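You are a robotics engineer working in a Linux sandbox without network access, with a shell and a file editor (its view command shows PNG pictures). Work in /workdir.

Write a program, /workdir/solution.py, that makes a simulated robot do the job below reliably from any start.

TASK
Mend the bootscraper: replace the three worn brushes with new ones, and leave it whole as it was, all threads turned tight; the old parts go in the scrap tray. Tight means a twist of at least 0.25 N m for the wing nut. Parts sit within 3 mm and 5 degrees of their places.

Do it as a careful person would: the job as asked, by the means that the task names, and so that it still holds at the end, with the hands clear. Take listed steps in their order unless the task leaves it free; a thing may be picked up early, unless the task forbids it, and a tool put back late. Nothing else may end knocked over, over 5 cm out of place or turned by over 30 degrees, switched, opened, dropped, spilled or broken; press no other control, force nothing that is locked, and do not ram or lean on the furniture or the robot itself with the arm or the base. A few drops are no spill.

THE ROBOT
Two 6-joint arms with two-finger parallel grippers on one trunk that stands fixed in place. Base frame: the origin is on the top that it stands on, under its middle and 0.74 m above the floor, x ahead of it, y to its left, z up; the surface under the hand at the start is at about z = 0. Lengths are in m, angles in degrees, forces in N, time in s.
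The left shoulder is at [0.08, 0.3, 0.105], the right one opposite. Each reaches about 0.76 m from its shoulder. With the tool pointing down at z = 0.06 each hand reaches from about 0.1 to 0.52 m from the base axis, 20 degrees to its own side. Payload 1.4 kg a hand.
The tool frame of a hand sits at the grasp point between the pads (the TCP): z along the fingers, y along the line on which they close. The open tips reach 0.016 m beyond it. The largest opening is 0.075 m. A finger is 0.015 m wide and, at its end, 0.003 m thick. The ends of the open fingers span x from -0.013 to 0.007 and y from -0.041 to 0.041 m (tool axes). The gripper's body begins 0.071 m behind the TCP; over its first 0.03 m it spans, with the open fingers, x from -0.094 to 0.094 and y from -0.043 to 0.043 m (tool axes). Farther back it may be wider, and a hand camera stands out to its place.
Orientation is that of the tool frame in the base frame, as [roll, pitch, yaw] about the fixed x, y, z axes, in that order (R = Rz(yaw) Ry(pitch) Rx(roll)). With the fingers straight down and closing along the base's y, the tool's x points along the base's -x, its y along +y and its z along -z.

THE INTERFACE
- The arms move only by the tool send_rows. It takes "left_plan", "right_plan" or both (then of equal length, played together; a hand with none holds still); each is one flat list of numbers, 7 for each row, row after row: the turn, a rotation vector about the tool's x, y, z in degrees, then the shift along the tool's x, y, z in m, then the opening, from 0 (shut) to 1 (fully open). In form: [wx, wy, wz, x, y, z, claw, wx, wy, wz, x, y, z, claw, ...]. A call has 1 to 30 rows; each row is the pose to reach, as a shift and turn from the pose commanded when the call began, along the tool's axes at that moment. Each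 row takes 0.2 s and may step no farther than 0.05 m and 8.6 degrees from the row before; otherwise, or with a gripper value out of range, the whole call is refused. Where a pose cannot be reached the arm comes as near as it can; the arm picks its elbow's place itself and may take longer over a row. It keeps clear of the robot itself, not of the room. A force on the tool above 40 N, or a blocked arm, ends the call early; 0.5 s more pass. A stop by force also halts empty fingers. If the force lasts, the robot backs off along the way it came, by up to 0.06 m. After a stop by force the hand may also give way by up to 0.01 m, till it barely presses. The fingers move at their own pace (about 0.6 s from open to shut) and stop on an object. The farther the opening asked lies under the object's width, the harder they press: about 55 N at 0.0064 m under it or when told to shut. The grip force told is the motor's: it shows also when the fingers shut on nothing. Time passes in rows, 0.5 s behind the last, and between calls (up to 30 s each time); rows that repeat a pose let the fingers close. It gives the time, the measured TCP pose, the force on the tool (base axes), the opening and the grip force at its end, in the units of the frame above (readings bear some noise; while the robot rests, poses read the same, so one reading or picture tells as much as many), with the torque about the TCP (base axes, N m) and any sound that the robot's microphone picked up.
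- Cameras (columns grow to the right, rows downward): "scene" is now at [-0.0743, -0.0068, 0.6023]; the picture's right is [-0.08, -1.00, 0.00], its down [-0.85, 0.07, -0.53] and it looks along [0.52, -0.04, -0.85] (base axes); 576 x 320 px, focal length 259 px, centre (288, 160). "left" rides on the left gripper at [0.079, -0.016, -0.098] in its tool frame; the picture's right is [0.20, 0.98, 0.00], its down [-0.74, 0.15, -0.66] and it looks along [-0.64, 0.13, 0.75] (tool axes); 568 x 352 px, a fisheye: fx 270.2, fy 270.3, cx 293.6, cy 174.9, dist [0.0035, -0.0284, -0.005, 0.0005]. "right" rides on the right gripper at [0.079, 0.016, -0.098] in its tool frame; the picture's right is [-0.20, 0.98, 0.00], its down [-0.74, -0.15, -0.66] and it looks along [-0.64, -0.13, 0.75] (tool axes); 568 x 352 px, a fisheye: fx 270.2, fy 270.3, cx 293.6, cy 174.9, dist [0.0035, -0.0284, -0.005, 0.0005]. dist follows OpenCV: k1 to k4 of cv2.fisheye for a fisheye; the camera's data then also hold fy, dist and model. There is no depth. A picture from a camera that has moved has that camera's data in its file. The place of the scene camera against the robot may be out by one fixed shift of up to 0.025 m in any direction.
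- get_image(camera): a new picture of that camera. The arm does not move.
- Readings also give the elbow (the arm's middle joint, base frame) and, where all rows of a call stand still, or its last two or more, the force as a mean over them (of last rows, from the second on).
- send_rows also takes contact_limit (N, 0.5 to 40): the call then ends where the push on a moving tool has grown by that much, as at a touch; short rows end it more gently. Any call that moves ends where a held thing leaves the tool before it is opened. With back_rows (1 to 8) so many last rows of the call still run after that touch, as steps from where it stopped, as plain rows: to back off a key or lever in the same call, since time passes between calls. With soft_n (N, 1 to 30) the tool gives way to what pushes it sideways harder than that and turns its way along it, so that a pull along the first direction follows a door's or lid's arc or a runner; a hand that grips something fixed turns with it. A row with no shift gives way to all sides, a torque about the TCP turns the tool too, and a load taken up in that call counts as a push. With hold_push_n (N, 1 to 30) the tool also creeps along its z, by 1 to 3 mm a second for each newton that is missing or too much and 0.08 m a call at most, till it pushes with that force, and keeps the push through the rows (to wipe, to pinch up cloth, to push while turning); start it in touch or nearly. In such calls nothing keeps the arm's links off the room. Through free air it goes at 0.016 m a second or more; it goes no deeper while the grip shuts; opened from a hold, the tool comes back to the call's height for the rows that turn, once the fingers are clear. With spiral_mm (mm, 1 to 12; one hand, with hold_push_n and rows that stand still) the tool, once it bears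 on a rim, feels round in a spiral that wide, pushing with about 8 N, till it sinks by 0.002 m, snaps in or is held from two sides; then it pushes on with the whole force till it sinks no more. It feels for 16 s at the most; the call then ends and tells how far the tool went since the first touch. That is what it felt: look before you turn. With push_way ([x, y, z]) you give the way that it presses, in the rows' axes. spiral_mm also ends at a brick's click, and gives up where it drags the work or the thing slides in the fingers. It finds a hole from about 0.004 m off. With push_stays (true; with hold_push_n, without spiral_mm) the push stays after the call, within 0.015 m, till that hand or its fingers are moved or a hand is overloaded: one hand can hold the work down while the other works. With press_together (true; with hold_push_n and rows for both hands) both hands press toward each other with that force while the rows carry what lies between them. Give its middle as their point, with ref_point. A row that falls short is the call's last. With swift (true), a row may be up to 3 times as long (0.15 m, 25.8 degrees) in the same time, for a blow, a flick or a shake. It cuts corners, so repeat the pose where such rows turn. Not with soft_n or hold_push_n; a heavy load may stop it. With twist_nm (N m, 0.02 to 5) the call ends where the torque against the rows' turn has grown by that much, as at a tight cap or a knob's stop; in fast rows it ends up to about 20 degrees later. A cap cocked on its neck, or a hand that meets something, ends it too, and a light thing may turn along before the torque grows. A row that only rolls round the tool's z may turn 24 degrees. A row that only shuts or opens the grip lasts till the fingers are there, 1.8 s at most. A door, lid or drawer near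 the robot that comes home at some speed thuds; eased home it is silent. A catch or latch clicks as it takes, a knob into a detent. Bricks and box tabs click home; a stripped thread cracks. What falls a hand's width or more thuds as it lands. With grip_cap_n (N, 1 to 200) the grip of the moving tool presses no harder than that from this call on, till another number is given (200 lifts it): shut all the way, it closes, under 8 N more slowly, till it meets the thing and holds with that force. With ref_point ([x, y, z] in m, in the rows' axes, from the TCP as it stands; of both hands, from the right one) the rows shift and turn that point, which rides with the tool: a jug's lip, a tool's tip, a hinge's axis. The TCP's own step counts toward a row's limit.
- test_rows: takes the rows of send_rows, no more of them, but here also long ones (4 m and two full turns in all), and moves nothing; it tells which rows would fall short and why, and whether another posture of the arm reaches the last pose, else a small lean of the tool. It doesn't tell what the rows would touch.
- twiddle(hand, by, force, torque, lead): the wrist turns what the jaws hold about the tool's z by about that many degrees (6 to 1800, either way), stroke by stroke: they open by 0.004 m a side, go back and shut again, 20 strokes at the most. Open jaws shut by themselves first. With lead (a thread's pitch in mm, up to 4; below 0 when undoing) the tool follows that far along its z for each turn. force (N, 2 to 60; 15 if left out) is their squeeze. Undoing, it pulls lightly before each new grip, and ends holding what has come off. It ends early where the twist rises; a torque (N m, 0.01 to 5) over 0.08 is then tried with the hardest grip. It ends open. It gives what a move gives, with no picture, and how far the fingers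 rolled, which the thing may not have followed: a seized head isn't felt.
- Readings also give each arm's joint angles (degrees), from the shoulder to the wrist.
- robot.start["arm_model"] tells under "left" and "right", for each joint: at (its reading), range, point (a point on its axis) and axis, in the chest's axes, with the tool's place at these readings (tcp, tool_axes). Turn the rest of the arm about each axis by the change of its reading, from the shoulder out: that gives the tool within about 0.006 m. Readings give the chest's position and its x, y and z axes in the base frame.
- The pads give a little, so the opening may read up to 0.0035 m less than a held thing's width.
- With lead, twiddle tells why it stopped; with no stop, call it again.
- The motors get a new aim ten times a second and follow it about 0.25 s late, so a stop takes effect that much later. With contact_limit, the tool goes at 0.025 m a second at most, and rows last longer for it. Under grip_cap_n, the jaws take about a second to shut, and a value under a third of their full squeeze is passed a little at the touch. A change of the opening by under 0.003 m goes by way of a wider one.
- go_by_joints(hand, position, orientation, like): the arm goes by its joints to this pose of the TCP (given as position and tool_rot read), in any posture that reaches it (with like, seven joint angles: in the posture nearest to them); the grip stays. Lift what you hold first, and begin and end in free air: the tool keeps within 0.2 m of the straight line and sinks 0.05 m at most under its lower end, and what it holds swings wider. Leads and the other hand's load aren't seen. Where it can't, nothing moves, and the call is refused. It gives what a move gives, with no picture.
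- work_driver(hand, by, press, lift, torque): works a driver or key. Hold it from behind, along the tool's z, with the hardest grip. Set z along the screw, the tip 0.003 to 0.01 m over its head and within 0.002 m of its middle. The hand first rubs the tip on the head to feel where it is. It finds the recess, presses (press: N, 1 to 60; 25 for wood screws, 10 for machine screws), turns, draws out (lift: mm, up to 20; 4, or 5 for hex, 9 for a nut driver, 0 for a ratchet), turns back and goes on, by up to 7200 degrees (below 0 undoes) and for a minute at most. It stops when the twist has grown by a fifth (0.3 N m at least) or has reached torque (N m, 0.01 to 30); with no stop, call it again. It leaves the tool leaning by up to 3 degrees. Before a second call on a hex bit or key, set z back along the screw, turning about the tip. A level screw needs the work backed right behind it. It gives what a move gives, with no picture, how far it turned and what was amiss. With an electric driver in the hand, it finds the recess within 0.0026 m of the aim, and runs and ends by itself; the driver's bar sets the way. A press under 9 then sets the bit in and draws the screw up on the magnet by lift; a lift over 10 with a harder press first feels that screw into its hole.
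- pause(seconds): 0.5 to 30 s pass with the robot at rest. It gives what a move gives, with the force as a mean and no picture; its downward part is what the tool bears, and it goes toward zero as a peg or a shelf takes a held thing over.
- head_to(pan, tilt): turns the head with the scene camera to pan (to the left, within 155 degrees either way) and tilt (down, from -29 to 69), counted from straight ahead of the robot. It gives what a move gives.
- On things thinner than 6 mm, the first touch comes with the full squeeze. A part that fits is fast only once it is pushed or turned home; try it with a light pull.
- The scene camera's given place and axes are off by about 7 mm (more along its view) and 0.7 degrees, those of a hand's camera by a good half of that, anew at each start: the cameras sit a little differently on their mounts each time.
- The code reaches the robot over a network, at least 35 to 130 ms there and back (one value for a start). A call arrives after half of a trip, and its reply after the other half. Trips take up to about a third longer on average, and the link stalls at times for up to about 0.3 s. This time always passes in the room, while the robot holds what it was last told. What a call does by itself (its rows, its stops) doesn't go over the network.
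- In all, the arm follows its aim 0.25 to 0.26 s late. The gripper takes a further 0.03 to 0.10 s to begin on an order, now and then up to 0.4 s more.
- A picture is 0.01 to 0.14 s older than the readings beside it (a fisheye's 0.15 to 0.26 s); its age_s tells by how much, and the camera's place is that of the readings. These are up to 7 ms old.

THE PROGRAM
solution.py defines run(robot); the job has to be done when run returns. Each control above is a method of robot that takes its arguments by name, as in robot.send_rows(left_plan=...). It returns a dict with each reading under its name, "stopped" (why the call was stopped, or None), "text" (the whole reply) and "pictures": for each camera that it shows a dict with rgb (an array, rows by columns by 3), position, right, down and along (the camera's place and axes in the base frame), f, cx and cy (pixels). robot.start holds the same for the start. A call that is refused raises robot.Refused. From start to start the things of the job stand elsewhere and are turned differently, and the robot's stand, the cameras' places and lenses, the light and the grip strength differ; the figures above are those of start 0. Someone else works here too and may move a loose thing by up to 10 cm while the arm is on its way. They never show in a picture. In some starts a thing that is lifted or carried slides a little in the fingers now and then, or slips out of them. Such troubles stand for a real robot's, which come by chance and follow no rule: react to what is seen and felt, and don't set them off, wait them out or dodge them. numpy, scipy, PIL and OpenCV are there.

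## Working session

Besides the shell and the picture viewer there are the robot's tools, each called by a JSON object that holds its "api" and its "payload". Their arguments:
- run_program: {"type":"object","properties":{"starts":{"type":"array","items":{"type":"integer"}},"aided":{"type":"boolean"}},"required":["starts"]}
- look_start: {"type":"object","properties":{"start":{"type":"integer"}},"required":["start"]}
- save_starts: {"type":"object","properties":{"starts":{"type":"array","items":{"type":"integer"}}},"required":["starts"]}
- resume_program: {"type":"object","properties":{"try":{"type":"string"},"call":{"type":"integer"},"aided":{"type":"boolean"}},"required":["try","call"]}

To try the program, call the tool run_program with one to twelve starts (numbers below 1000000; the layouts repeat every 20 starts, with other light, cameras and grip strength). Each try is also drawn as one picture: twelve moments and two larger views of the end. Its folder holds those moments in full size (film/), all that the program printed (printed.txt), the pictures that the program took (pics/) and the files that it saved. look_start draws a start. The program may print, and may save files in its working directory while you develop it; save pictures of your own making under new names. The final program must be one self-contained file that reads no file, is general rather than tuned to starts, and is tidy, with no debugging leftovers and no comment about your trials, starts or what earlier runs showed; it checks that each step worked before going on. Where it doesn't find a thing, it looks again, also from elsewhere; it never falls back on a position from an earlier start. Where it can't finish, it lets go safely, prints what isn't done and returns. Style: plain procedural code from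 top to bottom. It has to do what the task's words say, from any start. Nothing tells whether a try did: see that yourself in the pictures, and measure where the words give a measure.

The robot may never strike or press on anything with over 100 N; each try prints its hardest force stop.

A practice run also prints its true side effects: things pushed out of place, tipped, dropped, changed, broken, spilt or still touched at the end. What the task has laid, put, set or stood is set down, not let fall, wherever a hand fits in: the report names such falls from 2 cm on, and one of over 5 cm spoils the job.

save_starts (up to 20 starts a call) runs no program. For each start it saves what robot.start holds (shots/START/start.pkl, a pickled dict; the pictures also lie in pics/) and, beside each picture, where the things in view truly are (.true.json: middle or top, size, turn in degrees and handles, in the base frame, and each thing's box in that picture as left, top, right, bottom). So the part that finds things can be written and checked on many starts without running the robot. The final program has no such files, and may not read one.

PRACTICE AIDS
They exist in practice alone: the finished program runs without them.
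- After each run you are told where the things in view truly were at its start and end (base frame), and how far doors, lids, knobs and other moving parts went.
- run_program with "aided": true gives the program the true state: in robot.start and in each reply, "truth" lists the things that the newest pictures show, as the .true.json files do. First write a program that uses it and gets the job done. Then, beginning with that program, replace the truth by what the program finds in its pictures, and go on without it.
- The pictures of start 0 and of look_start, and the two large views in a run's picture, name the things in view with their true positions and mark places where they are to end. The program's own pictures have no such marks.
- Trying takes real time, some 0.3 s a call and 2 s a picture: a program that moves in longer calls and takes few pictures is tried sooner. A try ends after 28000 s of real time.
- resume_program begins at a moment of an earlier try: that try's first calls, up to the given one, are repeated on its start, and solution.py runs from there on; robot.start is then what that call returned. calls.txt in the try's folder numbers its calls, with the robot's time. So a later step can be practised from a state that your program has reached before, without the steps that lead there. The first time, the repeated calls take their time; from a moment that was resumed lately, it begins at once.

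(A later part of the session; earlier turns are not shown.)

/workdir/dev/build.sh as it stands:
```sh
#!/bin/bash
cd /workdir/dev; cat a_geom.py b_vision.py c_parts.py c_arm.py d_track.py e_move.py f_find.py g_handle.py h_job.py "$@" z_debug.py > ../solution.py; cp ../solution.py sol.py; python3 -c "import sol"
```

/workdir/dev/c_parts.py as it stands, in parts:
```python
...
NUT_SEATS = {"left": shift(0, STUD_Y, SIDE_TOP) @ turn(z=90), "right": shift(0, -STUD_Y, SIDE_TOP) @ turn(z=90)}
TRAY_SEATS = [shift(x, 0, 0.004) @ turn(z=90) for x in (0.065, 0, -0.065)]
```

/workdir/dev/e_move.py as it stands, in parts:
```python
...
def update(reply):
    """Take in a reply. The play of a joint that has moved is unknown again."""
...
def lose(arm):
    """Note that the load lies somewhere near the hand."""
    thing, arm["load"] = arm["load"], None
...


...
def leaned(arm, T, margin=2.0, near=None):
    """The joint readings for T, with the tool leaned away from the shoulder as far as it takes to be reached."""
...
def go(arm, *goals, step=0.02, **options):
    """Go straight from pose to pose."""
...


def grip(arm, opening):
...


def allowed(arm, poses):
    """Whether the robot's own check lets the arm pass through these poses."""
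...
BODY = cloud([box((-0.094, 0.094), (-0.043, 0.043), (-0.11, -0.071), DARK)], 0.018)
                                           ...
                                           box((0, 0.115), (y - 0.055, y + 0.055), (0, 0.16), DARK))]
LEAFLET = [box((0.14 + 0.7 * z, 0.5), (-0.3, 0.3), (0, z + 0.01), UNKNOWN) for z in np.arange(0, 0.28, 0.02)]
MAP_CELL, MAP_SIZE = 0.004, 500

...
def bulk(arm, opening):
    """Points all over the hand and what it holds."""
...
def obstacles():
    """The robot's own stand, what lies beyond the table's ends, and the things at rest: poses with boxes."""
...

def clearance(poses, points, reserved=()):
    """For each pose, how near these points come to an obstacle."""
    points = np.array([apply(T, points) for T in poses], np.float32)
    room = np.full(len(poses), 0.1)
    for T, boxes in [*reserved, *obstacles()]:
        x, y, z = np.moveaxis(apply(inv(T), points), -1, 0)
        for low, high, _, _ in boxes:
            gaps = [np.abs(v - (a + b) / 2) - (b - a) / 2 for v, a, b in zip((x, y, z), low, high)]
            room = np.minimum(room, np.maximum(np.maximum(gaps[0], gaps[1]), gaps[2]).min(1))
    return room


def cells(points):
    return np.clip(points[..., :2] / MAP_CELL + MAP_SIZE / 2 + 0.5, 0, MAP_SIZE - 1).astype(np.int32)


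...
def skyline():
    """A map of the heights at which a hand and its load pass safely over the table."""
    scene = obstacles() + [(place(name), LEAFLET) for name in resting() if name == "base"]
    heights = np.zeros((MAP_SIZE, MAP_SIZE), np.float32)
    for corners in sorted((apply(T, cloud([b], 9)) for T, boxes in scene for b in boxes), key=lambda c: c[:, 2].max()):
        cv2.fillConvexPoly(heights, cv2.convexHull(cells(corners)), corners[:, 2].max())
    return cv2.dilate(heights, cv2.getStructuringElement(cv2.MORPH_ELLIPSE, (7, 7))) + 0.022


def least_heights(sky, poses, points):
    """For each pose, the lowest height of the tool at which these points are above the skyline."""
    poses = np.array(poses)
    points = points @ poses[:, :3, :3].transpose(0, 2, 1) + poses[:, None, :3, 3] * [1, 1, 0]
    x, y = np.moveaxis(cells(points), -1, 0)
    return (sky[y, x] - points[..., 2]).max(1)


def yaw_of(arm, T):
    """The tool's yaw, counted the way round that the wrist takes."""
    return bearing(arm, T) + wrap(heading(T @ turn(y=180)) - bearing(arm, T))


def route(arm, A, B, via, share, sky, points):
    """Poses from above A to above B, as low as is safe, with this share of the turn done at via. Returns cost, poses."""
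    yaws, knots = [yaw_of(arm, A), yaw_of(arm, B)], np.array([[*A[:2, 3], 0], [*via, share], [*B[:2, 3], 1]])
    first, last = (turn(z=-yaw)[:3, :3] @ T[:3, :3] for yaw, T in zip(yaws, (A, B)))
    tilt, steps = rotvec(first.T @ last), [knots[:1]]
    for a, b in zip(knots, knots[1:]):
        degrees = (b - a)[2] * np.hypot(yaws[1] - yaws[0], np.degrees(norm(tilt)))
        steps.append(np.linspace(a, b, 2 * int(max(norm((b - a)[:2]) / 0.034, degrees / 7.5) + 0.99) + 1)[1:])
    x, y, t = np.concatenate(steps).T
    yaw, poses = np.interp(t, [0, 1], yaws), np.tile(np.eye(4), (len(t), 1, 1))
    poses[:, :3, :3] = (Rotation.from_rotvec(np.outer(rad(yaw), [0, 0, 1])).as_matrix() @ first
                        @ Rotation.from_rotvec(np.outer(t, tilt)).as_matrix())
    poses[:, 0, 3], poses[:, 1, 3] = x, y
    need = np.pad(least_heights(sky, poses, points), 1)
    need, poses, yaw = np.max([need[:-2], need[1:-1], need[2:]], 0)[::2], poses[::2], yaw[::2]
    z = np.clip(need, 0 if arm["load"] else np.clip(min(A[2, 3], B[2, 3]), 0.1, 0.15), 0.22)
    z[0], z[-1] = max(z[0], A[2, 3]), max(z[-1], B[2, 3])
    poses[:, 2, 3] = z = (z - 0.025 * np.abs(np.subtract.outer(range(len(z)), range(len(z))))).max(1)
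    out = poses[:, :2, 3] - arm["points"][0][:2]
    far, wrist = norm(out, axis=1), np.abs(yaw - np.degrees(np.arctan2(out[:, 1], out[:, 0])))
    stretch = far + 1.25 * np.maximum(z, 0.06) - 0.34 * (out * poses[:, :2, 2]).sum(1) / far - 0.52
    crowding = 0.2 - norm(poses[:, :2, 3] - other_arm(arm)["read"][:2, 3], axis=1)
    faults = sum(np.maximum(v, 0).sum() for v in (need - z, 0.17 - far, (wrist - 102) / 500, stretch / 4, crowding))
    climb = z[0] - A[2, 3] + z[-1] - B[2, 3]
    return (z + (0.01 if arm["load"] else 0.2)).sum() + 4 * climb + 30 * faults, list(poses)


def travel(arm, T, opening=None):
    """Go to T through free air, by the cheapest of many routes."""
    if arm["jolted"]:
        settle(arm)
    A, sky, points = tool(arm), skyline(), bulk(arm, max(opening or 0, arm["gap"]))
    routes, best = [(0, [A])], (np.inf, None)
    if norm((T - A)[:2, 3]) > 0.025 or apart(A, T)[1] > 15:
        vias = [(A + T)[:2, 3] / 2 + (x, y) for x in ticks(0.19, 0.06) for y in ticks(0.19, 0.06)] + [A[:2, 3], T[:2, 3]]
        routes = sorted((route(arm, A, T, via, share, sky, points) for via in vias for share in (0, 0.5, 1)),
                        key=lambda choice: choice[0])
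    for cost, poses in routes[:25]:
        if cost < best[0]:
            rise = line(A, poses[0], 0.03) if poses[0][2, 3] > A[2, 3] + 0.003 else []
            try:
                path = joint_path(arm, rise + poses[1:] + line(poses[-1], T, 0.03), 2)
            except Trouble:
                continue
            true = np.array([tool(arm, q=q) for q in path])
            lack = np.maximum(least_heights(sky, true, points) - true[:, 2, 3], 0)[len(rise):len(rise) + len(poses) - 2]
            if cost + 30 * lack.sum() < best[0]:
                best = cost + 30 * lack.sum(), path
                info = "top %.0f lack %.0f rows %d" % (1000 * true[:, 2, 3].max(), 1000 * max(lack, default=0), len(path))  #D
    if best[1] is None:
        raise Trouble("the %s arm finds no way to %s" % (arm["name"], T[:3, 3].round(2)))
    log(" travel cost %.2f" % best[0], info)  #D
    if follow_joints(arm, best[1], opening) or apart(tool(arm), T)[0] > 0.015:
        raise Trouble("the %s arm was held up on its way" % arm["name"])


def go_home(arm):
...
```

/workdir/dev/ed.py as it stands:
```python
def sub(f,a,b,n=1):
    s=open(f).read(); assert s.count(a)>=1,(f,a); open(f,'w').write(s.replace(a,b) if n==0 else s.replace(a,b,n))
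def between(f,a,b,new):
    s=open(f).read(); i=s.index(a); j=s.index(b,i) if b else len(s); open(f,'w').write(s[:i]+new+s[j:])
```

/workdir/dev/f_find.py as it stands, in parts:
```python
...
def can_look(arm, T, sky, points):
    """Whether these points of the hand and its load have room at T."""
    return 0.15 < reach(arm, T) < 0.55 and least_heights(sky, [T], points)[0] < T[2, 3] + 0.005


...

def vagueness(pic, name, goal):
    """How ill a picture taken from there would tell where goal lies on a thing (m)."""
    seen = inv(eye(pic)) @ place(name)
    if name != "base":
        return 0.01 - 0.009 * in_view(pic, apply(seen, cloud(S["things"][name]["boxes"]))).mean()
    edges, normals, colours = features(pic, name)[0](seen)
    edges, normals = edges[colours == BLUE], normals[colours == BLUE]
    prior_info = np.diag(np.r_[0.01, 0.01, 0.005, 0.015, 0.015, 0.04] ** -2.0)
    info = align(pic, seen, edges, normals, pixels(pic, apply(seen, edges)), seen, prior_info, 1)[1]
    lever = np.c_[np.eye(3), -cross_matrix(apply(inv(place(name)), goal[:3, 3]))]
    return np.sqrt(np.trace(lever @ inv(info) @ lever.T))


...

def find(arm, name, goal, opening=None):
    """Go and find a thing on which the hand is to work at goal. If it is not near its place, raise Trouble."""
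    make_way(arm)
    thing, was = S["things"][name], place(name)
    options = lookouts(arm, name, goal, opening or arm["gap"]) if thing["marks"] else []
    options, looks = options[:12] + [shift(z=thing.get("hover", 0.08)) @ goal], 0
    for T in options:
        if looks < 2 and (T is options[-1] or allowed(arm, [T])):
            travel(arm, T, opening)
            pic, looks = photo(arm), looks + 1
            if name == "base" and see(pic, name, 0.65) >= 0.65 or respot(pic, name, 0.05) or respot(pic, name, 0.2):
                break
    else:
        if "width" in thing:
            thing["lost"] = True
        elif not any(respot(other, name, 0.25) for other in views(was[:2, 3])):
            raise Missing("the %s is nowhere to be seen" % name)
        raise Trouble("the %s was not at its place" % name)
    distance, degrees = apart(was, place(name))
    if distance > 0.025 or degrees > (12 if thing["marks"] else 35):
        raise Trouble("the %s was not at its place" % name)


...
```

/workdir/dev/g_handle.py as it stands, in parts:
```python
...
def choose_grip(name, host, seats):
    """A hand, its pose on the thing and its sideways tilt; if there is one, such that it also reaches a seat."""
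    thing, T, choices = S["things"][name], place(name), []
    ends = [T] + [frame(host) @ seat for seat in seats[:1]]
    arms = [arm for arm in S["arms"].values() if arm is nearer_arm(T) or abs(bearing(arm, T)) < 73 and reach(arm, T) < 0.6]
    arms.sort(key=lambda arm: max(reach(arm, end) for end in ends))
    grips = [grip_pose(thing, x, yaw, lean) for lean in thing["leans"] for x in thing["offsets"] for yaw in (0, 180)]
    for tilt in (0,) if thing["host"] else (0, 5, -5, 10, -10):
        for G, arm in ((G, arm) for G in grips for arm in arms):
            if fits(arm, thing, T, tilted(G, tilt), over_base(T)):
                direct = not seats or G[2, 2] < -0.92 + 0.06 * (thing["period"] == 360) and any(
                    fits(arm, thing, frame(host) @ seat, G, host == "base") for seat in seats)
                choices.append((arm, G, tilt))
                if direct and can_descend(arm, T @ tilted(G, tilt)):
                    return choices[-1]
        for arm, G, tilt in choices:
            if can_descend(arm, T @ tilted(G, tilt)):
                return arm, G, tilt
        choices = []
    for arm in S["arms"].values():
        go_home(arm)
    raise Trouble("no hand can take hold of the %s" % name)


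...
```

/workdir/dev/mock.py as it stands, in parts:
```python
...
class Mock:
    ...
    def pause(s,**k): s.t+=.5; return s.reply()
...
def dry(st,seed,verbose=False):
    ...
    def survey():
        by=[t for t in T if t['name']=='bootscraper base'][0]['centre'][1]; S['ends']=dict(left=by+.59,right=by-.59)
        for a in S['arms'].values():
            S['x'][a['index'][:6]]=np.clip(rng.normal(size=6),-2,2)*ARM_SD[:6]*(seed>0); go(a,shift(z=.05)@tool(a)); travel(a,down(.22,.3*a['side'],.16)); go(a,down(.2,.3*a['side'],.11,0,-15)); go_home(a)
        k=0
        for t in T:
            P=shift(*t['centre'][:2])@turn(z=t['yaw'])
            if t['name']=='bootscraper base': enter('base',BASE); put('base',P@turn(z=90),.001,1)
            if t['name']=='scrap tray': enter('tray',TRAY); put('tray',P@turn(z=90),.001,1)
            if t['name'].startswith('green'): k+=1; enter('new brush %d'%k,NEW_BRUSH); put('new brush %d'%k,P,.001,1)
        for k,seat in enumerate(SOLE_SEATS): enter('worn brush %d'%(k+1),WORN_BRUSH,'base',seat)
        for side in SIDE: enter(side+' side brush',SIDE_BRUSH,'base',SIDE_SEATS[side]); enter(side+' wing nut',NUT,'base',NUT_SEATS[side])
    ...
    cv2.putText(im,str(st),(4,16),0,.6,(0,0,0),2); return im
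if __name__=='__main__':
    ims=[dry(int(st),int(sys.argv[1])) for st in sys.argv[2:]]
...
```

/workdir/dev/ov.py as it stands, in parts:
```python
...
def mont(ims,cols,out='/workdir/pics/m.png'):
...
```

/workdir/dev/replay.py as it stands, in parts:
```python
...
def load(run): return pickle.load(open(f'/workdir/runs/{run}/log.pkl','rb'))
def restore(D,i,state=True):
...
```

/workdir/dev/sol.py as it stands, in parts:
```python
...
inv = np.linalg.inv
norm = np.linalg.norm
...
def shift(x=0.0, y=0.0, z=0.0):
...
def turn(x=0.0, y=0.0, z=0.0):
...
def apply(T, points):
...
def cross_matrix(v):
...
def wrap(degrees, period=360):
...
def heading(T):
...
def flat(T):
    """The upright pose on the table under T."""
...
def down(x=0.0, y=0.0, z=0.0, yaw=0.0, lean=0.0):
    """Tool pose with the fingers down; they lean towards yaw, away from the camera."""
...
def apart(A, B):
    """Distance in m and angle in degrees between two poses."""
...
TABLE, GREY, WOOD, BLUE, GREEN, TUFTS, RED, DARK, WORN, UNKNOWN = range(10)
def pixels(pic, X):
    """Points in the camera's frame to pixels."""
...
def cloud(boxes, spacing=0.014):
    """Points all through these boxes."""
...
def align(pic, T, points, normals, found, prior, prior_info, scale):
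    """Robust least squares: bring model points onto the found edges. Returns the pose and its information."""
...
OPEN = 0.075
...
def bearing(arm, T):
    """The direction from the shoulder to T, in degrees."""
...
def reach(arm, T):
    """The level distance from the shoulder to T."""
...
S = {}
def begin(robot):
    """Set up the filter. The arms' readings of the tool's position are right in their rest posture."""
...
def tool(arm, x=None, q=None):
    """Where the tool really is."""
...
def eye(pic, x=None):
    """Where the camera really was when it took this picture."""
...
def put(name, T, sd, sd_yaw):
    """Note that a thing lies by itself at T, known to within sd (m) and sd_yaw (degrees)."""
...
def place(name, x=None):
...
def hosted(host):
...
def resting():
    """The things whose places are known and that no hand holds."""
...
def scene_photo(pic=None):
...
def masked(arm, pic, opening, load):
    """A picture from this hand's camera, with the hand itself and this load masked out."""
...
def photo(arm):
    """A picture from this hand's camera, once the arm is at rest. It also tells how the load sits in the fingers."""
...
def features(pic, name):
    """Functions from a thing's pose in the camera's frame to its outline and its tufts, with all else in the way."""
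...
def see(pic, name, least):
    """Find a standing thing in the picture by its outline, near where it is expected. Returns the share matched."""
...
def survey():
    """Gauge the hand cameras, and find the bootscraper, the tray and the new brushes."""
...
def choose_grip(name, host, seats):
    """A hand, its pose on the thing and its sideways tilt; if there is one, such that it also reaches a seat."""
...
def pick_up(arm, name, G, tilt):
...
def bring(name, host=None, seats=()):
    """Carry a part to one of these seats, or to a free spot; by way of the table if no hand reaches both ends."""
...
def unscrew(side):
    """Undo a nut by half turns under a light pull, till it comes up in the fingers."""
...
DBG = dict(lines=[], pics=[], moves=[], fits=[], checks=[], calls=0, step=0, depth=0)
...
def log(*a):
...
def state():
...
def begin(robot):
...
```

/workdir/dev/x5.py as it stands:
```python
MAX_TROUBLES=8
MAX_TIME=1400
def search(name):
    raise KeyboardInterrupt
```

```bash
cd /workdir/dev; grep -B6 -A3 LEAF /tmp/mock_4.txt | cut -c1-150 | head -40; for s in 0 5 15; do awk '/^STEP/{st=$0} /travel/{l=$0} /^t[0-9]/{if(l!=""&&$0~/gap 40/){print substr(st,1,48), l, $3,$4,$5,$6,$7,$8,$9}; l=""}' /tmp/mock_$s.txt | cut -c1-150; done
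```

```text
GRIP new brush 3 left [-0.005  0.     0.02 ] lean 20 0
  lookouts 1 [('2.2', array([-0.,  0., 80.]), -2)]
  TEST [552. 440. 100.] every row is in reach
 travel cost 8.28 top 120 lack 0 rows 26
t246 c165 l [551.8 440.6  98.8] yaw 88.1 z [14.  -5.8] lag [ 0.4 -0.2 -0.8  0.6 -0.1 -0.4] F [0 0 0] Mz 0.6 gap 75.0 0   
 travel cost 3.42 top 117 lack 0 rows 6
LEAF 13 [553. 438.  70.]
t248 c166 l [552.2 439.5  69.7] yaw 91.8 z [ 4.6 20.7] lag [ 0.1 -1.  -0.8  0.7  0.4 -0.2] F [0 0 0] Mz 0.6 gap 75.0 0   
LEAF 12 [552. 440.  57.]
LEAF 9 [552. 441.  45.]
LEAF 4 [552. 441.  32.]
LEAF 2 [552. 441.  20.]
t249 c167 l [552.  440.3  19.7] yaw 90.1 z [-0.  19.6] lag [ 0.4 -1.   0.8 -0.7  0.5  0.2] F [0 0 0] Mz 0.6 gap 75.0 0   
    off [ 0.  0. -0.] [ 0.  -0.   0.1]
LEAF 2 [552. 441.  20.]
t250 c168 l [552.  440.3  19.7] yaw 90.1 z [-0.  19.6] lag [ 0.4 -1.   0.8 -0.7  0.5  0.2] F [0 0 0] Mz 0.6 gap 40.0 50   
LEAF 5 [552. 441.  27.]
LEAF 5 [552. 441.  35.]
t251 c169 l [552.  440.4  34.7] yaw 90.1 z [ 0.  19.6] lag [ 0.4 -0.7  1.  -0.6  0.4  0.2] F [0 0 0] Mz 0.6 gap 40.0 50   
    off [0. 0. 0.] [ 0. -0.  0.]
  lookouts 26 [('3.5', array([-120.,    0.,   40.]), -30), ('3.5', array([-80.,  -0.,  40.]), 0)]
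  TEST [323. 217.  82.] every row is in reach
 travel cost 3.88 top 132 lack 0 rows 33
LEAF 14 [552. 442.  59.]
t257 c171 l [308.7 253.5  77.7] yaw -97.5 z [ -2.6 -19.4] lag [-0.4 -0.5  0.8 -0.4  0.5  0.4] F [0 0 0] Mz 0.6 gap 40.0 50   
t259 c172 l [323.  216.6  81.7] yaw -120.0 z [ -9.8 -17. ] lag [-0.4 -0.5  0.8 -0.6 -0.4  0.4] F [0 0 0] Mz 0.6 gap 40.0 50   
 travel cost 0.57 top 85 lack 0 rows 5
STEP 7 call 70 bring ('worn brush 1', 'tray') cp  travel cost 4.59 top 145 lack 0 rows 16 r [ 530. -490.9 103.7] yaw 91.3
STEP 7 call 70 bring ('worn brush 1', 'tray') cp  travel cost 3.93 top 94 lack 0 rows 9 r [ 459.5 -412.9 68.7] yaw 89.8
STEP 8 call 84 bring ('worn brush 2', 'tray') cp  travel cost 2.01 top 104 lack 0 rows 26 r [ 255. -325.1 103.7] yaw -90.0
STEP 8 call 84 bring ('worn brush 2', 'tray') cp  travel cost 0.58 top 79 lack 0 rows 6 r [ 395. -405.2 68.7] yaw -90.0
STEP 9 call 99 bring ('worn brush 3', 'tray') cp  travel cost 4.98 top 104 lack 0 rows 28 r [ 189.5 -224.5 103.6] yaw -90.9
STEP 9 call 99 bring ('worn brush 3', 'tray') cp  travel cost 3.25 top 80 lack 0 rows 8 r [ 330.2 -404.8 68.8] yaw -90.0
STEP 10 call 113 bring ('new brush 1', 'base') c  travel cost 0.77 top 42 lack 0 rows 15 l [160. 2.8 37.7] yaw -90.0 z
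STEP 10 call 113 bring ('new brush 1', 'base') c  travel cost 0.91 top 82 lack 0 rows 13 r [ 377. -110.9 81.7] yaw 60.0
STEP 10 call 113 bring ('new brush 1', 'base') c  travel cost 0.74 top 91 lack 0 rows 8 r [ 447.3 -110.8 60.4] yaw 90.0
STEP 11 call 143 bring ('new brush 2', 'base') c  travel cost 0.94 top 82 lack 0 rows 15 r [ 314.7 -147.9 81.6] yaw 60.0
STEP 11 call 143 bring ('new brush 2', 'base') c  travel cost 0.43 top 69 lack 0 rows 5 r [ 345.3 -147.6 59.7] yaw 90.0
STEP 12 call 159 bring ('new brush 3', 'base') c  travel cost 2.06 top 152 lack 0 rows 20 l [323. -30.1 81.7] yaw -120.0 z
STEP 12 call 159 bring ('new brush 3', 'base') c  travel cost 0.43 top 78 lack 0 rows 5 l [324.7 -68.6 59.7] yaw -89.7 z
STEP 7 call 71 bring ('worn brush 1', 'tray') cp  travel cost 2.93 top 141 lack 0 rows 16 r [ 479.9 -441.3 103.8] yaw 90.2
STEP 7 call 71 bring ('worn brush 1', 'tray') cp  travel cost 2.09 top 92 lack 0 rows 5 r [ 410.1 -360.9 68.7] yaw 90.0
STEP 8 call 86 bring ('worn brush 2', 'tray') cp  travel cost 4.35 top 142 lack 0 rows 17 r [ 485. -480.9 103.7] yaw 90.7
STEP 8 call 86 bring ('worn brush 2', 'tray') cp  travel cost 3.40 top 93 lack 0 rows 10 r [ 344.8 -362.3 68.7] yaw 89.8
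STEP 9 call 101 bring ('worn brush 3', 'tray') c  travel cost 3.88 top 141 lack 0 rows 15 r [ 209.7 -401.2 103.7] yaw 90.0
STEP 9 call 101 bring ('worn brush 3', 'tray') c  travel cost 3.08 top 79 lack 0 rows 6 r [ 279.7 -362.4 68.8] yaw 89.8
STEP 10 call 115 bring ('new brush 1', 'base') c  travel cost 0.40 top 62 lack 0 rows 6 l [160.1 2.6 37.7] yaw -90.0 z
STEP 10 call 115 bring ('new brush 1', 'base') c  travel cost 0.72 top 82 lack 0 rows 11 r [327. -60.9 81.7] yaw 60.0 z
STEP 10 call 115 bring ('new brush 1', 'base') c  travel cost 0.69 top 78 lack 0 rows 7 r [397.3 -60.7 59.7] yaw 90.0 z
STEP 11 call 145 bring ('new brush 2', 'base') c  travel cost 0.76 top 82 lack 0 rows 10 l [265. -15.1 81.7] yaw -60.0 z
STEP 11 call 145 bring ('new brush 2', 'base') c  travel cost 0.46 top 78 lack 0 rows 5 l [295.2 -55.4 59.7] yaw -90.0 z
STEP 12 call 162 bring ('new brush 3', 'base') c  travel cost 2.69 top 172 lack 0 rows 24 l [273. 24.9 81.7] yaw -120.0 z
STEP 12 call 162 bring ('new brush 3', 'base') c  travel cost 0.53 top 88 lack 0 rows 5 l [273. -55.2 59.7] yaw -90.0 z
STEP 7 call 70 bring ('worn brush 1', 'tray') cp  travel cost 2.02 top 78 lack 0 rows 26 r [ 410.3 -405.2 63.7] yaw -90.0
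STEP 7 call 70 bring ('worn brush 1', 'tray') cp  travel cost 0.00 top 69 lack 0 rows 1 r [ 409.8 -405. 67.7] yaw -90.0
STEP 8 call 84 bring ('worn brush 2', 'tray') cp  travel cost 2.33 top 141 lack 0 rows 26 r [ 345.3 -405.2 63.7] yaw -90.0
STEP 8 call 84 bring ('worn brush 2', 'tray') cp  travel cost 0.00 top 69 lack 0 rows 1 r [ 344.9 -405. 68.7] yaw -90.0
STEP 9 call 99 bring ('worn brush 3', 'tray') cp  travel cost 3.16 top 132 lack 0 rows 26 r [ 209.9 -325.1 103.7] yaw -90.0
STEP 9 call 99 bring ('worn brush 3', 'tray') cp  travel cost 1.03 top 79 lack 0 rows 5 r [ 280.1 -405.2 68.7] yaw -90.0
STEP 10 call 113 bring ('new brush 1', 'base') c  travel cost 1.55 top 128 lack 0 rows 14 l [160. -17.2 37.7] yaw -90.0 z
STEP 10 call 113 bring ('new brush 1', 'base') c  travel cost 0.87 top 100 lack 0 rows 11 r [ 326.3 -109.8 81.7] yaw 60.2
STEP 10 call 113 bring ('new brush 1', 'base') c  travel cost 0.69 top 78 lack 0 rows 7 r [ 397.3 -110.7 59.7] yaw 90.0
STEP 11 call 143 bring ('new brush 2', 'base') c  travel cost 1.10 top 82 lack 0 rows 14 r [ 264.8 -151.1 81.8] yaw 60.0
STEP 11 call 143 bring ('new brush 2', 'base') c  travel cost 0.46 top 78 lack 0 rows 5 r [ 295.1 -110.9 59.7] yaw 90.0
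STEP 12 call 159 bring ('new brush 3', 'base') c  travel cost 12.82 top 220 lack 2 rows 24 l [273.3 -29.6 81.8] yaw -120.0 z
STEP 12 call 159 bring ('new brush 3', 'base') c  travel cost 0.44 top 78 lack 0 rows 5 l [273. -70.2 59.8] yaw -90.0 z
```

```bash
cd /workdir/dev; python3 - <<'E'
from ed import *
between('e_move.py','LEAFLET = ','MAP_CELL,','')
between('e_move.py','def clearance(','def cells(','''def spread(poses, points):
    """These points at each of these poses."""
    poses = np.array(poses)
    return points @ poses[:, :3, :3].transpose(0, 2, 1) + poses[:, None, :3, 3]


def clearance(poses, points, reserved=()):
    """For each pose, how near these points come to an obstacle."""
    points, room = spread(poses, points), np.full(len(poses), 0.1)
    for T, boxes in [*reserved, *obstacles()]:
        x, y, z = np.moveaxis(apply(inv(T), points), -1, 0)
        for low, high, _, _ in boxes:
            gaps = [np.abs(v - (a + b) / 2) - (b - a) / 2 for v, a, b in zip((x, y, z), low, high)]
            room = np.minimum(room, np.maximum(np.maximum(gaps[0], gaps[1]), gaps[2]).min(1))
    return room


def intrusion(poses, points):
    """For each pose, how far these points reach into the space behind the bootscraper, where its leaflet leans."""
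    if "base" not in S["things"]:
        return np.zeros(len(poses))
    x, y, z = np.moveaxis(spread(inv(place("base")) @ poses, points), -1, 0)
    return np.maximum(np.minimum(x - 0.125 - 0.7 * z, 0.31 - np.abs(y)).max(1), 0)


''')
sub('e_move.py','''    scene = obstacles() + [(place(name), LEAFLET) for name in resting() if name == "base"]
    heights = np.zeros((MAP_SIZE, MAP_SIZE), np.float32)
    for corners in sorted((apply(T, cloud([b], 9)) for T, boxes in scene for b in boxes), key=lambda c: c[:, 2].max()):
''','''    heights, solids = np.zeros((MAP_SIZE, MAP_SIZE), np.float32), [apply(T, cloud([b], 9)) for T, boxes in obstacles() for b in boxes]
    for corners in sorted(solids, key=lambda corners: corners[:, 2].max()):
''')
between('e_move.py','def least_heights(','def yaw_of(','''def lack_of_height(sky, poses, points):
    """For each pose, by how much it would have to rise for these points to be above the skyline."""
    points = spread(poses, points)
    x, y = np.moveaxis(cells(points), -1, 0)
    return (sky[y, x] - points[..., 2]).max(1)


''')
sub('e_move.py','np.pad(least_heights(sky, poses, points), 1)','np.pad(lack_of_height(sky, poses, points), 1)')
sub('e_move.py','np.maximum(least_heights(sky, true, points) - true[:, 2, 3], 0)','np.maximum(lack_of_height(sky, true, points), 0)')
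between('e_move.py','    faults = sum(','def travel(','''    faults = need - z, 0.17 - far, (wrist - 102) / 500, stretch / 4, crowding, intrusion(poses, points)
    heights = np.r_[z, np.arange(z[0], A[2, 3], -0.03), np.arange(z[-1], B[2, 3], -0.03)]
    return (0.04 + heights ** 2 * (16 if arm["load"] else 1)).sum() + 30 * np.maximum(faults, 0).sum(), list(poses)


''')
sub('f_find.py','''    return 0.15 < reach(arm, T) < 0.55 and least_heights(sky, [T], points)[0] < T[2, 3] + 0.005''',
'''    return 0.15 < reach(arm, T) < 0.55 and lack_of_height(sky, [T], points)[0] < 0.005 and not intrusion([T], points)[0]''')
between('f_find.py','def vagueness(','def find(','''def vagueness(pic, goal):
    """How ill a picture taken from there would tell where goal lies on the base (m)."""
    seen = inv(eye(pic)) @ place("base")
    edges, normals, colours = features(pic, "base")[0](seen)
    edges, normals = edges[colours == BLUE], normals[colours == BLUE]
    prior_info = np.diag(np.r_[0.01, 0.01, 0.005, 0.015, 0.015, 0.04] ** -2.0)
    info = align(pic, seen, edges, normals, pixels(pic, apply(seen, edges)), seen, prior_info, 1)[1]
    lever = np.c_[np.eye(3), -cross_matrix(apply(inv(place("base")), goal[:3, 3]))]
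    return np.sqrt(np.trace(lever @ inv(info) @ lever.T))


def lookouts(arm, name, goal, opening):
    """Poses near goal for looking at a thing, best first. A load is kept level and low."""
    sky, points, options, wide = skyline(), bulk(arm, opening), [], name == "base"
    pic = masked(arm, S["robot"].start["pictures"][arm["name"]], opening, arm["load"])
    level = flat(goal @ turn(y=180)) @ shift(z=goal[2, 3])
    hand = inv(level) @ goal if arm["load"] else down(lean=-10)
    poses = [level @ shift(-back, aside, up) @ turn(z=yaw) @ hand for back in (0.04, 0.08, 0.12, 0.18, 0)[:4 + wide]
             for up in (0.08, 0.055, 0.04)[:3 if wide or arm["load"] else 1:1 + wide]
             for aside in (0, 0.07, -0.07, 0.14, -0.14)[:1 + 4 * wide] for yaw in (0, 30, -30)[:1 + 2 * wide]]
    costs = [apart(T, goal)[0] / 150 + apart(T, goal)[1] / 80000 + bool(arm["load"]) * (T - goal)[2, 3] / 40 for T in poses]
    for k in np.argsort(costs):
        if poses[k][2, 3] > 0.2 or len(options) > 2 and costs[k] + 0.001 > min(options)[0]:
            continue
        try:
            pic["q"] = leaned(arm, poses[k])
        except Trouble:
            continue
        T = tool(arm, q=pic["q"])
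        if can_look(arm, T, sky, points):
            options.append((costs[k] + (vagueness(pic, goal) if wide else 0), len(options), T))
    log("  lookouts", len(options), [("%.1f" % (1000 * o[0]), (1000 * (inv(level) @ o[2])[:3, 3]).round(), round(heading(inv(level) @ o[2] @ turn(y=180)))) for o in sorted(options)[:2]])  #D
    return [T for _, _, T in sorted(options)]


''')
sub('g_handle.py','''    for tilt in (0,) if thing["host"]''','''    grips.sort(key=lambda G: round(intrusion([T @ G], BODY)[0], 2))
    for tilt in (0,) if thing["host"]''')
sub('c_parts.py','TRAY_SEATS = [shift(x, 0, 0.004) @ turn(z=90) for x in (0.065, 0, -0.065)]','TRAY_SEATS = [shift(0, y, 0.004) for y in (-0.062, 0, 0.062)]')
sub('mock.py',"put('tray',P@turn(z=90),.001,1)","put('tray',P@turn(z=wrap(t['yaw'],90)-t['yaw']),.001,1)")
E
cat > mocks.sh <<'E'
#!/bin/bash
# mocks.sh seed "a b c" "d e f"
cd /workdir/dev; (OMP_NUM_THREADS=1 python3 mock.py $1 $2 > /tmp/a.txt 2>&1 &  OMP_NUM_THREADS=1 python3 mock.py $1 $3 > /tmp/b.txt 2>&1; wait); cat /tmp/a.txt /tmp/b.txt
E
chmod +x mocks.sh; ./build.sh x5.py; ./mocks.sh 1 "0 2 3" "4 5 15"
```

```text
start 0 t 395 cpu 56 leaf 36 elbow 129 lack [-0.0, -0.0, -0.0] close [5] {'nut': (58, 70, 139), 'side': (101, 70, 139), 'worn': (54, 60, 108), 'new ': (80, 39, 62)} | rs:r15 ls:r15 wb:r10 wb:r10 wb:r10 nb:l10 nb:r10 nb:r20 nb:l10 ls:r15 lw:r10 rs:r15 rw:r10 []
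start 2 t 404 cpu 44 leaf 27 elbow 260 lack [-0.0, -0.0, -0.0] close [5] {'nut': (85, 58, 139), 'side': (74, 73, 139), 'worn': (54, 58, 68), 'new ': (75, 44, 70)} | rs:r15 ls:l15 wb:r10 wb:r10 wb:r10 nb:l10 nb:r10 nb:l10 nb:l10 ls:l15 lw:l10 rs:r15 rw:r10 []
start 3 t 389 cpu 44 leaf 39 elbow 334 lack [-2.0, -2.0, -0.0] close [3, 4, 5] {'nut': (51, 84, 139), 'side': (75, 82, 139), 'worn': (51, 64, 121), 'new ': (109, 50, 109)} | rs:l15 ls:l15 wb:r20 wb:l20 wb:l10 nb:l10 nb:l10 nb:l10/5 ls:l15 lw:l10 rs:l15 rw:l10 []
start 4 t 404 cpu 40 leaf 20 elbow 304 lack [-2.0, -0.0, -0.0] close [4] {'nut': (72, 61, 139), 'side': (77, 77, 139), 'worn': (70, 55, 121), 'new ': (75, 45, 62)} | rs:l15 ls:l15 wb:r10 wb:r10 wb:l10 wb:r10 nb:l10 nb:l10 nb:l0 ls:l15 lw:l10 rs:l15 rw:r10 []
start 5 t 395 cpu 39 leaf 31 elbow 188 lack [-0.0, -0.0, -0.0] close [] {'nut': (70, 67, 139), 'side': (79, 75, 139), 'worn': (62, 58, 68), 'new ': (67, 46, 84)} | rs:r15 ls:l15 wb:r10 wb:r10 wb:r10 nb:l10 nb:r10 nb:l10 nb:l10 ls:l15 lw:l10 rs:r15 rw:r10 []
start 15 t 397 cpu 45 leaf 25 elbow 130 lack [-0.0, -0.0, -0.0] close [5] {'nut': (89, 70, 139), 'side': (82, 79, 139), 'worn': (61, 58, 68), 'new ': (76, 46, 108)} | rs:r15 ls:r15 wb:r10 wb:r10 wb:r10 nb:l10 nb:r10 nb:r10 nb:l20 ls:r15 lw:r10 rs:r15 rw:r10 []
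```

```bash
cd /workdir/dev; ls -t | head -12; grep -B3 -A1 CLOSE /tmp/mock_3.txt | cut -c1-130 | head -24
```

```text
sol.py
mocks.sh
mock.py
c_parts.py
g_handle.py
f_find.py
e_move.py
ed.py
x5.py
h_job.py
d_track.py
c_arm.py
 travel cost 2.65 top 130 lack 0 rows 23
t169 c118 l [135.7 439.3 100. ] yaw 106.0 z [ 2.6 -9.6] lag [ 0.4 -0.5  0.1 -0.1 -0.2  0.4] F [0 0 0] Mz 0.6 gap 75.0 0   
 travel cost 0.76 top 128 lack 0 rows 6
CLOSE 4 [125. 478.  70.]
t171 c119 l [124.2 478.2  69.7] yaw 106.2 z [-2.8  9.5] lag [ 0.1 -0.5 -0.6  0.3 -0.3  0.3] F [0 0 0] Mz 0.6 gap 50.0 0   
--
  lookouts 15 [('2.8', array([-40., -70.,  40.]), 30), ('3.2', array([-120.,   -0.,   40.]), 0)]
  TEST [377. 200.  82.] every row is in reach
 travel cost 5.18 top 128 lack 0 rows 29
CLOSE 3 [125. 477.  58.]
CLOSE 5 [125. 477.  82.]
t180 c124 l [377.4 201.5  81.7] yaw -59.7 z [ 5.  -8.6] lag [ 0.1  0.9  0.8 -0.9  0.3  0.4] F [0 0 0] Mz 0.6 gap 40.0 50   
```

```bash
cd /workdir/dev; cat > x8.py <<'E'
MAX_TROUBLES=12
MAX_TIME=900
STEPS=("survey","unscrew","trial")
def search(name): raise KeyboardInterrupt
def true_of(key,near):
    ts=[t for t in DBG["truth"] if t["name"].startswith(key)]
    return min(ts,key=lambda t:norm(np.array(t["centre"])[:2]-near[:2]))
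def look_round(arm,name,key,h):
    was=place(name)[:3,3]
    go(arm,shift(z=.03)@tool(arm)); go_home(arm); scene_photo()
    T=shift(*was[:2]); T=T@turn(z=bearing(arm,T))@down(-.04,0,.15); travel(arm,T,OPEN); photo(arm)
    update(S["robot"].pause(seconds=.5))
    t=true_of(key,was); p=np.array(t["centre"]); log("LIES",t); out=bearing(arm,shift(*p))
    for yaw in out-50,out,out+50:
        T=shift(*p)@turn(z=yaw)@down(0,0,h,0,10); T=shift(z=max(lack_of_height(skyline(),[T],bulk(arm,OPEN))[0],0))@T
        try:
            if allowed(arm,[T]): travel(arm,T,OPEN); pic=photo(arm); see(pic,"base",.7)
        except Trouble as e: log("TROUBLE",e)
    return true_of(key,p)
def trial(name,key,T,h,again=True):
    arm=S["arms"]["right" if key!="green" else "left"]; th=S["things"][name]
    travel(arm,T)
    if arm["load"]: lose(arm)
    else: put(name,flat(T),.003,3); th["lost"]=True
    grip(arm,OPEN)
    t=look_round(arm,name,key,h); p=np.array(t["centre"])
    DBG["checks"].append((100+DBG["step"],DBG["calls"],zlib.compress(state()),"dropped")); log("DROPPED call",DBG["calls"],t)
    if not again: return
    out=bearing(arm,shift(*p)); G=down(p[0],p[1],max(p[2]+(.008 if key=="wing" else .004),.0185),out+wrap(t["yaw"]-out,180),10)
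    try:
        travel(arm,shift(z=.05)@G,.05 if key=="wing" else OPEN); go(arm,G,step=.012); grip(arm,0); go(arm,shift(z=.05)@G)
    except Trouble as e: log("TROUBLE",e)
def run(robot):
    begin(robot); survey(); B=place("base"); r,l=S["arms"]["right"],S["arms"]["left"]
    def at(x,y,z,yaw=0,roll=0): return B@down(x,y,z,yaw,10)@turn(x=roll)
    if B[1,3]<-.05:
        unscrew("right"); n="right wing nut"
        for k,T in enumerate([at(-.035,-.1,.135,60),at(-.17,-.1,.11,20,15),at(-.03,-.27,.11,0),at(-.03,-.02,.115,40),at(-.05,-.13,.125,60),at(-.18,-.05,.07,10,25),at(-.07,-.065,.125,30)]):
            trial(n,"wing",T,.05)
    else:
        n=min([k for k in hosted(None) if k.startswith("new")],key=lambda k:reach(l,place(k)))
        pick_up(l,n,*choose_grip(n,None,[])[1:])
        trial(n,"green",down(.24,.13,.09,-30,10)@turn(x=50),.1)
        trial(n,"green",at(-.1,.06,.135,-45),.1,False)
        unscrew("right"); bring("right wing nut"); n="right side brush"
        pick_up(r,n,*choose_grip(n,None,[])[1:])
        trial(n,"black",at(-.05,-.15,.16,10),.1)
        trial(n,"black",at(-.2,-.12,.12,20,-35),.1,False)
E
./build.sh x8.py
```

```text
(no output)
```

{"api": "run_program", "payload": {"starts": [40,42], "aided": true}}

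```text
start 40: the program ran to its end; ended at 384 s after 261 calls; force stops 0; side effects: none; picture: runs/012_start40/film.png
truly, at the start (base frame, m): green sole brush middle [0.144, 0.125, 0.019], turned -178.0 degrees; green sole brush middle [0.315, 0.211, 0.019], turned -88.0 degrees; green sole brush middle [0.505, 0.229, 0.019], turned 151.0 degrees; black side brush middle [0.385, -0.022, 0.054], turned 90.0 degrees; black side brush middle [0.385, -0.193, 0.054], turned -90.0 degrees; wing nut middle [0.385, -0.006, 0.097], turned -90.0 degrees; wing nut middle [0.385, -0.209, 0.097], turned -90.0 degrees; worn brush middle [0.323, -0.108, 0.027], turned -90.0 degrees; worn brush middle [0.385, -0.108, 0.027], turned -90.0 degrees; worn brush middle [0.447, -0.108, 0.027], turned -90.0 degrees; scrap top [0.395, -0.408, 0.004], turned -90.0 degrees; scrap tray middle [0.395, -0.408, 0.018], turned -90.0 degrees; bootscraper base middle [0.385, -0.108, 0.05], turned -90.0 degrees; leaflet middle [0.639, -0.107, 0.133], turned -90.0 degrees
truly, at the end (base frame, m): green sole brush middle [0.144, 0.125, 0.019], turned -178.0 degrees; green sole brush middle [0.315, 0.211, 0.019], turned -88.0 degrees; green sole brush middle [0.505, 0.229, 0.019], turned 151.0 degrees; black side brush middle [0.385, -0.022, 0.054], turned 90.0 degrees; black side brush middle [0.385, -0.193, 0.054], turned -90.0 degrees; wing nut middle [0.385, -0.006, 0.097], turned -90.0 degrees; worn brush middle [0.324, -0.107, 0.027], turned -90.0 degrees; worn brush middle [0.385, -0.108, 0.027], turned -90.0 degrees; worn brush middle [0.447, -0.108, 0.027], turned -90.0 degrees; scrap top [0.396, -0.408, 0.004], turned -90.0 degrees; bootscraper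 base middle [0.385, -0.108, 0.05], turned -90.0 degrees; leaflet middle [0.639, -0.107, 0.133], turned -90.0 degrees; scrap tray middle [0.396, -0.408, 0.018], turned -90.0 degrees

start 42: the program crashed; ended at 32 s after 23 calls; force stops 0; side effects: none; picture: runs/012_start42/film.png
truly, at the start (base frame, m): green sole brush middle [0.251, 0.257, 0.019], turned -167.0 degrees; green sole brush middle [0.418, 0.327, 0.019], turned -93.0 degrees; green sole brush middle [0.485, 0.283, 0.019], turned -89.0 degrees; black side brush middle [0.385, 0.078, 0.054], turned 90.0 degrees; black side brush middle [0.385, -0.093, 0.054], turned -90.0 degrees; wing nut middle [0.385, 0.094, 0.097], turned -90.0 degrees; wing nut middle [0.385, -0.109, 0.097], turned -90.0 degrees; worn brush middle [0.323, -0.008, 0.027], turned -90.0 degrees; worn brush middle [0.385, -0.008, 0.027], turned -90.0 degrees; worn brush middle [0.447, -0.008, 0.027], turned -90.0 degrees; scrap top [0.395, -0.308, 0.004], turned -90.0 degrees; scrap tray middle [0.395, -0.308, 0.018], turned -90.0 degrees; bootscraper base middle [0.385, -0.008, 0.05], turned -90.0 degrees; leaflet middle [0.631, -0.003, 0.133], turned -93.0 degrees
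truly, at the end (base frame, m): green sole brush middle [0.184, 0.192, 0.019], turned -168.0 degrees; green sole brush middle [0.418, 0.327, 0.019], turned -93.0 degrees; green sole brush middle [0.485, 0.283, 0.019], turned -89.0 degrees; black side brush middle [0.385, 0.078, 0.054], turned 90.0 degrees; black side brush middle [0.385, -0.093, 0.054], turned -90.0 degrees; wing nut middle [0.385, 0.094, 0.097], turned -90.0 degrees; wing nut middle [0.385, -0.109, 0.097], turned -90.0 degrees; worn brush middle [0.323, -0.008, 0.027], turned -90.0 degrees; worn brush middle [0.385, -0.008, 0.027], turned -90.0 degrees; worn brush middle [0.447, -0.008, 0.027], turned -90.0 degrees; scrap top [0.395, -0.308, 0.004], turned -90.0 degrees; scrap tray middle [0.395, -0.308, 0.018], turned -90.0 degrees; bootscraper base middle [0.385, -0.008, 0.05], turned -90.0 degrees; table tennis ball middle [0.115, -0.788, 0.028], turned 90.0 degrees; drinks bottle middle [0.38, -0.798, 0.077], turned -90.0 degrees; kit caddy middle [0.28, -0.842, 0.023], turned -90.0 degrees
Traceback (most recent call last):
  File "solution.py", line 1758, in run
    _run(Counted(robot))
    ~~~~^^^^^^^^^^^^^^^^
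  File "solution.py", line 1682, in run
    pick_up(l,n,*choose_grip(n,None,[])[1:])
    ~~~~~~~^^^^^^^^^^^^^^^^^^^^^^^^^^^^^^^^^
  File "solution.py", line 1329, in pick_up
    check_place(arm, host or name)
    ~~~~~~~~~~~^^^^^^^^^^^^^^^^^^^
  File "solution.py", line 1195, in check_place
    raise Trouble("the %s has been moved" % name)
<run_path>.Trouble: the new brush 1 has been moved
```

```bash
cd /workdir/runs; grep -E "STEP|LIES|DROPPED|TROUBLE|PHOTO|REFUSED" 012_start40/log.txt | cut -c1-220 | awk '/PHOTO/{p=p" "$2; next} {if(p)print "  photos"p; p=""; print}' ; tail -5 012_start40/log.txt | cut -c1-250; grep -E "^t[0-9]|PHOTO|fit|spots|travel" 012_start42/log.txt | tail -12 | cut -c1-170
```

```text
STEP 1 call 0 survey () cpu 0
  photos 0 1 2 3 4
STEP 2 call 15 unscrew ('right',) cpu 8
  photos 5 6 7 8 9 10
STEP 3 call 86 trial ('right wing nut', 'wing') cpu 14
  photos 11 12
LIES {'name': 'wing nut', 'centre': [0.355, -0.206, 0.097], 'size': [0.04, 0.017, 0.022], 'yaw': -124.0, 'tilt': 0, 'foot_top_z': [0.086, 0.108]}
  photos 13 14 15
DROPPED call 107 {'name': 'wing nut', 'centre': [0.355, -0.206, 0.097], 'size': [0.04, 0.017, 0.022], 'yaw': -124.0, 'tilt': 0, 'foot_top_z': [0.086, 0.108]}
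STEP 4 call 111 trial ('right wing nut', 'wing') cpu 17
  photos 16 17
LIES {'name': 'wing nut', 'centre': [0.219, -0.43, 0.008], 'size': [0.04, 0.017, 0.022], 'yaw': -63.0, 'tilt': 122, 'foot_top_z': [-0.005, 0.021]}
  photos 18 19 20
DROPPED call 132 {'name': 'wing nut', 'centre': [0.219, -0.43, 0.008], 'size': [0.04, 0.017, 0.022], 'yaw': -63.0, 'tilt': 122, 'foot_top_z': [-0.005, 0.021]}
STEP 5 call 136 trial ('right wing nut', 'wing') cpu 20
  photos 21 22
LIES {'name': 'wing nut', 'centre': [0.423, -0.378, 0.012], 'size': [0.04, 0.017, 0.022], 'yaw': -116.0, 'tilt': 90, 'foot_top_z': [-0.002, 0.026]}
  photos 23 24 25
DROPPED call 157 {'name': 'wing nut', 'centre': [0.423, -0.378, 0.012], 'size': [0.04, 0.017, 0.022], 'yaw': -116.0, 'tilt': 90, 'foot_top_z': [-0.002, 0.026]}
STEP 6 call 161 trial ('right wing nut', 'wing') cpu 23
  photos 26 27
LIES {'name': 'wing nut', 'centre': [0.356, -0.137, 0.021], 'size': [0.04, 0.017, 0.022], 'yaw': -64.0, 'tilt': 151, 'foot_top_z': [0.004, 0.038]}
  photos 28 29 30
DROPPED call 182 {'name': 'wing nut', 'centre': [0.356, -0.137, 0.021], 'size': [0.04, 0.017, 0.022], 'yaw': -64.0, 'tilt': 151, 'foot_top_z': [0.004, 0.038]}
STEP 7 call 186 trial ('right wing nut', 'wing') cpu 26
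  photos 31 32
LIES {'name': 'wing nut', 'centre': [0.356, -0.137, 0.019], 'size': [0.04, 0.017, 0.022], 'yaw': -68.0, 'tilt': 159, 'foot_top_z': [0.006, 0.032]}
  photos 33 34 35
DROPPED call 207 {'name': 'wing nut', 'centre': [0.356, -0.137, 0.019], 'size': [0.04, 0.017, 0.022], 'yaw': -68.0, 'tilt': 159, 'foot_top_z': [0.006, 0.032]}
STEP 8 call 211 trial ('right wing nut', 'wing') cpu 29
  photos 36 37
LIES {'name': 'wing nut', 'centre': [0.355, -0.137, 0.019], 'size': [0.04, 0.017, 0.022], 'yaw': -69.0, 'tilt': 162, 'foot_top_z': [0.006, 0.032]}
  photos 38 39 40
DROPPED call 232 {'name': 'wing nut', 'centre': [0.355, -0.137, 0.019], 'size': [0.04, 0.017, 0.022], 'yaw': -69.0, 'tilt': 162, 'foot_top_z': [0.006, 0.032]}
STEP 9 call 236 trial ('right wing nut', 'wing') cpu 32
  photos 41 42
LIES {'name': 'wing nut', 'centre': [0.355, -0.137, 0.019], 'size': [0.04, 0.017, 0.022], 'yaw': -69.0, 'tilt': 162, 'foot_top_z': [0.006, 0.032]}
  photos 43 44 45
DROPPED call 257 {'name': 'wing nut', 'centre': [0.355, -0.137, 0.019], 'size': [0.04, 0.017, 0.022], 'yaw': -69.0, 'tilt': 162, 'foot_top_z': [0.006, 0.032]}
t382 c259 r [ 351.4 -137.9   60.1] yaw 111.1 z [-2.3  9.8] lag [-0.2 -4.7 -3.6  5.9 -0.3  0.7] F [-0.6  0.6 25.5] Mz 0.01 gap 50.1 0.1   
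    off [-3.6 -0.9 33.1] [ 0.5 -1.3 -0.1]
t383 c260 r [ 343.9 -142.4   59.8] yaw 110.7 z [-3.8  8.7] lag [-0.1 -4.7 -3.5  7.8 -0.2  0.8] F [-3.2 -1.2 23.8] Mz -0.02 gap 0.0 40.0   
t384 c261 r [ 353.6 -137.6   73.6] yaw 110.8 z [-4.2  9. ] lag [ 0.4 -0.3  0.9 -0.5  0.2  0.5] F [-5.4 -2.2 -1.6] Mz -0.04 gap 0.0 40.3   
    off [-1.4 -0.6 -3.4] [-0.3  0.7 -0.1]
   fit 1.00 surprise 0.0 [ 0.  0. -0.] [ 0. -0. -0.]
   fit 1.00 surprise 0.7 [ 2.5 -7.5 -0.6] [-0.  -0.1 -0.4]
 travel cost 0.59 top 123 lack 0 rows 8
t28 c18 l [215.4 241.8  99.6] yaw 13.8 z [-9.4 -2.6] lag [-0.5  0.2 -0.4 -0.   0.4 -0.6] F [0.4 0.4 0.9] Mz -0.09 gap 74.9 0.0   
PHOTO 5 left
  spots [('0.88', array([254., 258.,   0.]), 14)]
   fit 1.00 surprise 0.0 [-0.  0.  0.] [ 0.  0. -0.]
   fit 1.00 surprise 0.4 [-0.5 -0.9 -1. ] [ 0.5 -1.6 -0.5]
 travel cost 0.44 top 105 lack 0 rows 5
t31 c21 l [248.1 256.   69. ] yaw 13.6 z [9.6 2.4] lag [-0.3 -0.4 -0.5  0.3 -0.3 -0.2] F [-0.2 -0.7  1.8] Mz -0.02 gap 74.9 0.1   
PHOTO 6 left
   fit 0.00 surprise 0.0 [0. 0. 0.] [ 0.  0. -0.]
```

```bash
cd /workdir/dev; cat > t_nutviews.py <<'E'
from ov import *
def tr(e,key='wing',near=None):
    return min([t for t in e['truth'] if t['name'].startswith(key)],key=lambda t:norm(np.array(t['centre'])-near))
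if __name__=='__main__':
    D=load('012_start40'); ims=[]
    for k,p in enumerate([(.355,-.206,.097),(.219,-.43,.008),(.423,-.378,.012),(.356,-.137,.021)]):
        for i in range(11+5*k,16+5*k):
            pic=restore(D,i); uv=pixels(pic,apply(inv(eye(pic)),[p]))[0]; w=100 if pic['arm'] else 50
            im=cv2.getRectSubPix(pic['rgb'],(w,w),tuple(uv.astype(float)))[::-1,::-1,::-1]
            im=cv2.resize(im,(300,300),interpolation=cv2.INTER_CUBIC); im=(255*(im/255.)**.7).astype(np.uint8); cv2.putText(im,str(i),(4,16),0,.6,(0,255,255),2); ims.append(im)
    mont(ims,5)
E
python3 t_nutviews.py
```

```text
(no output)
```

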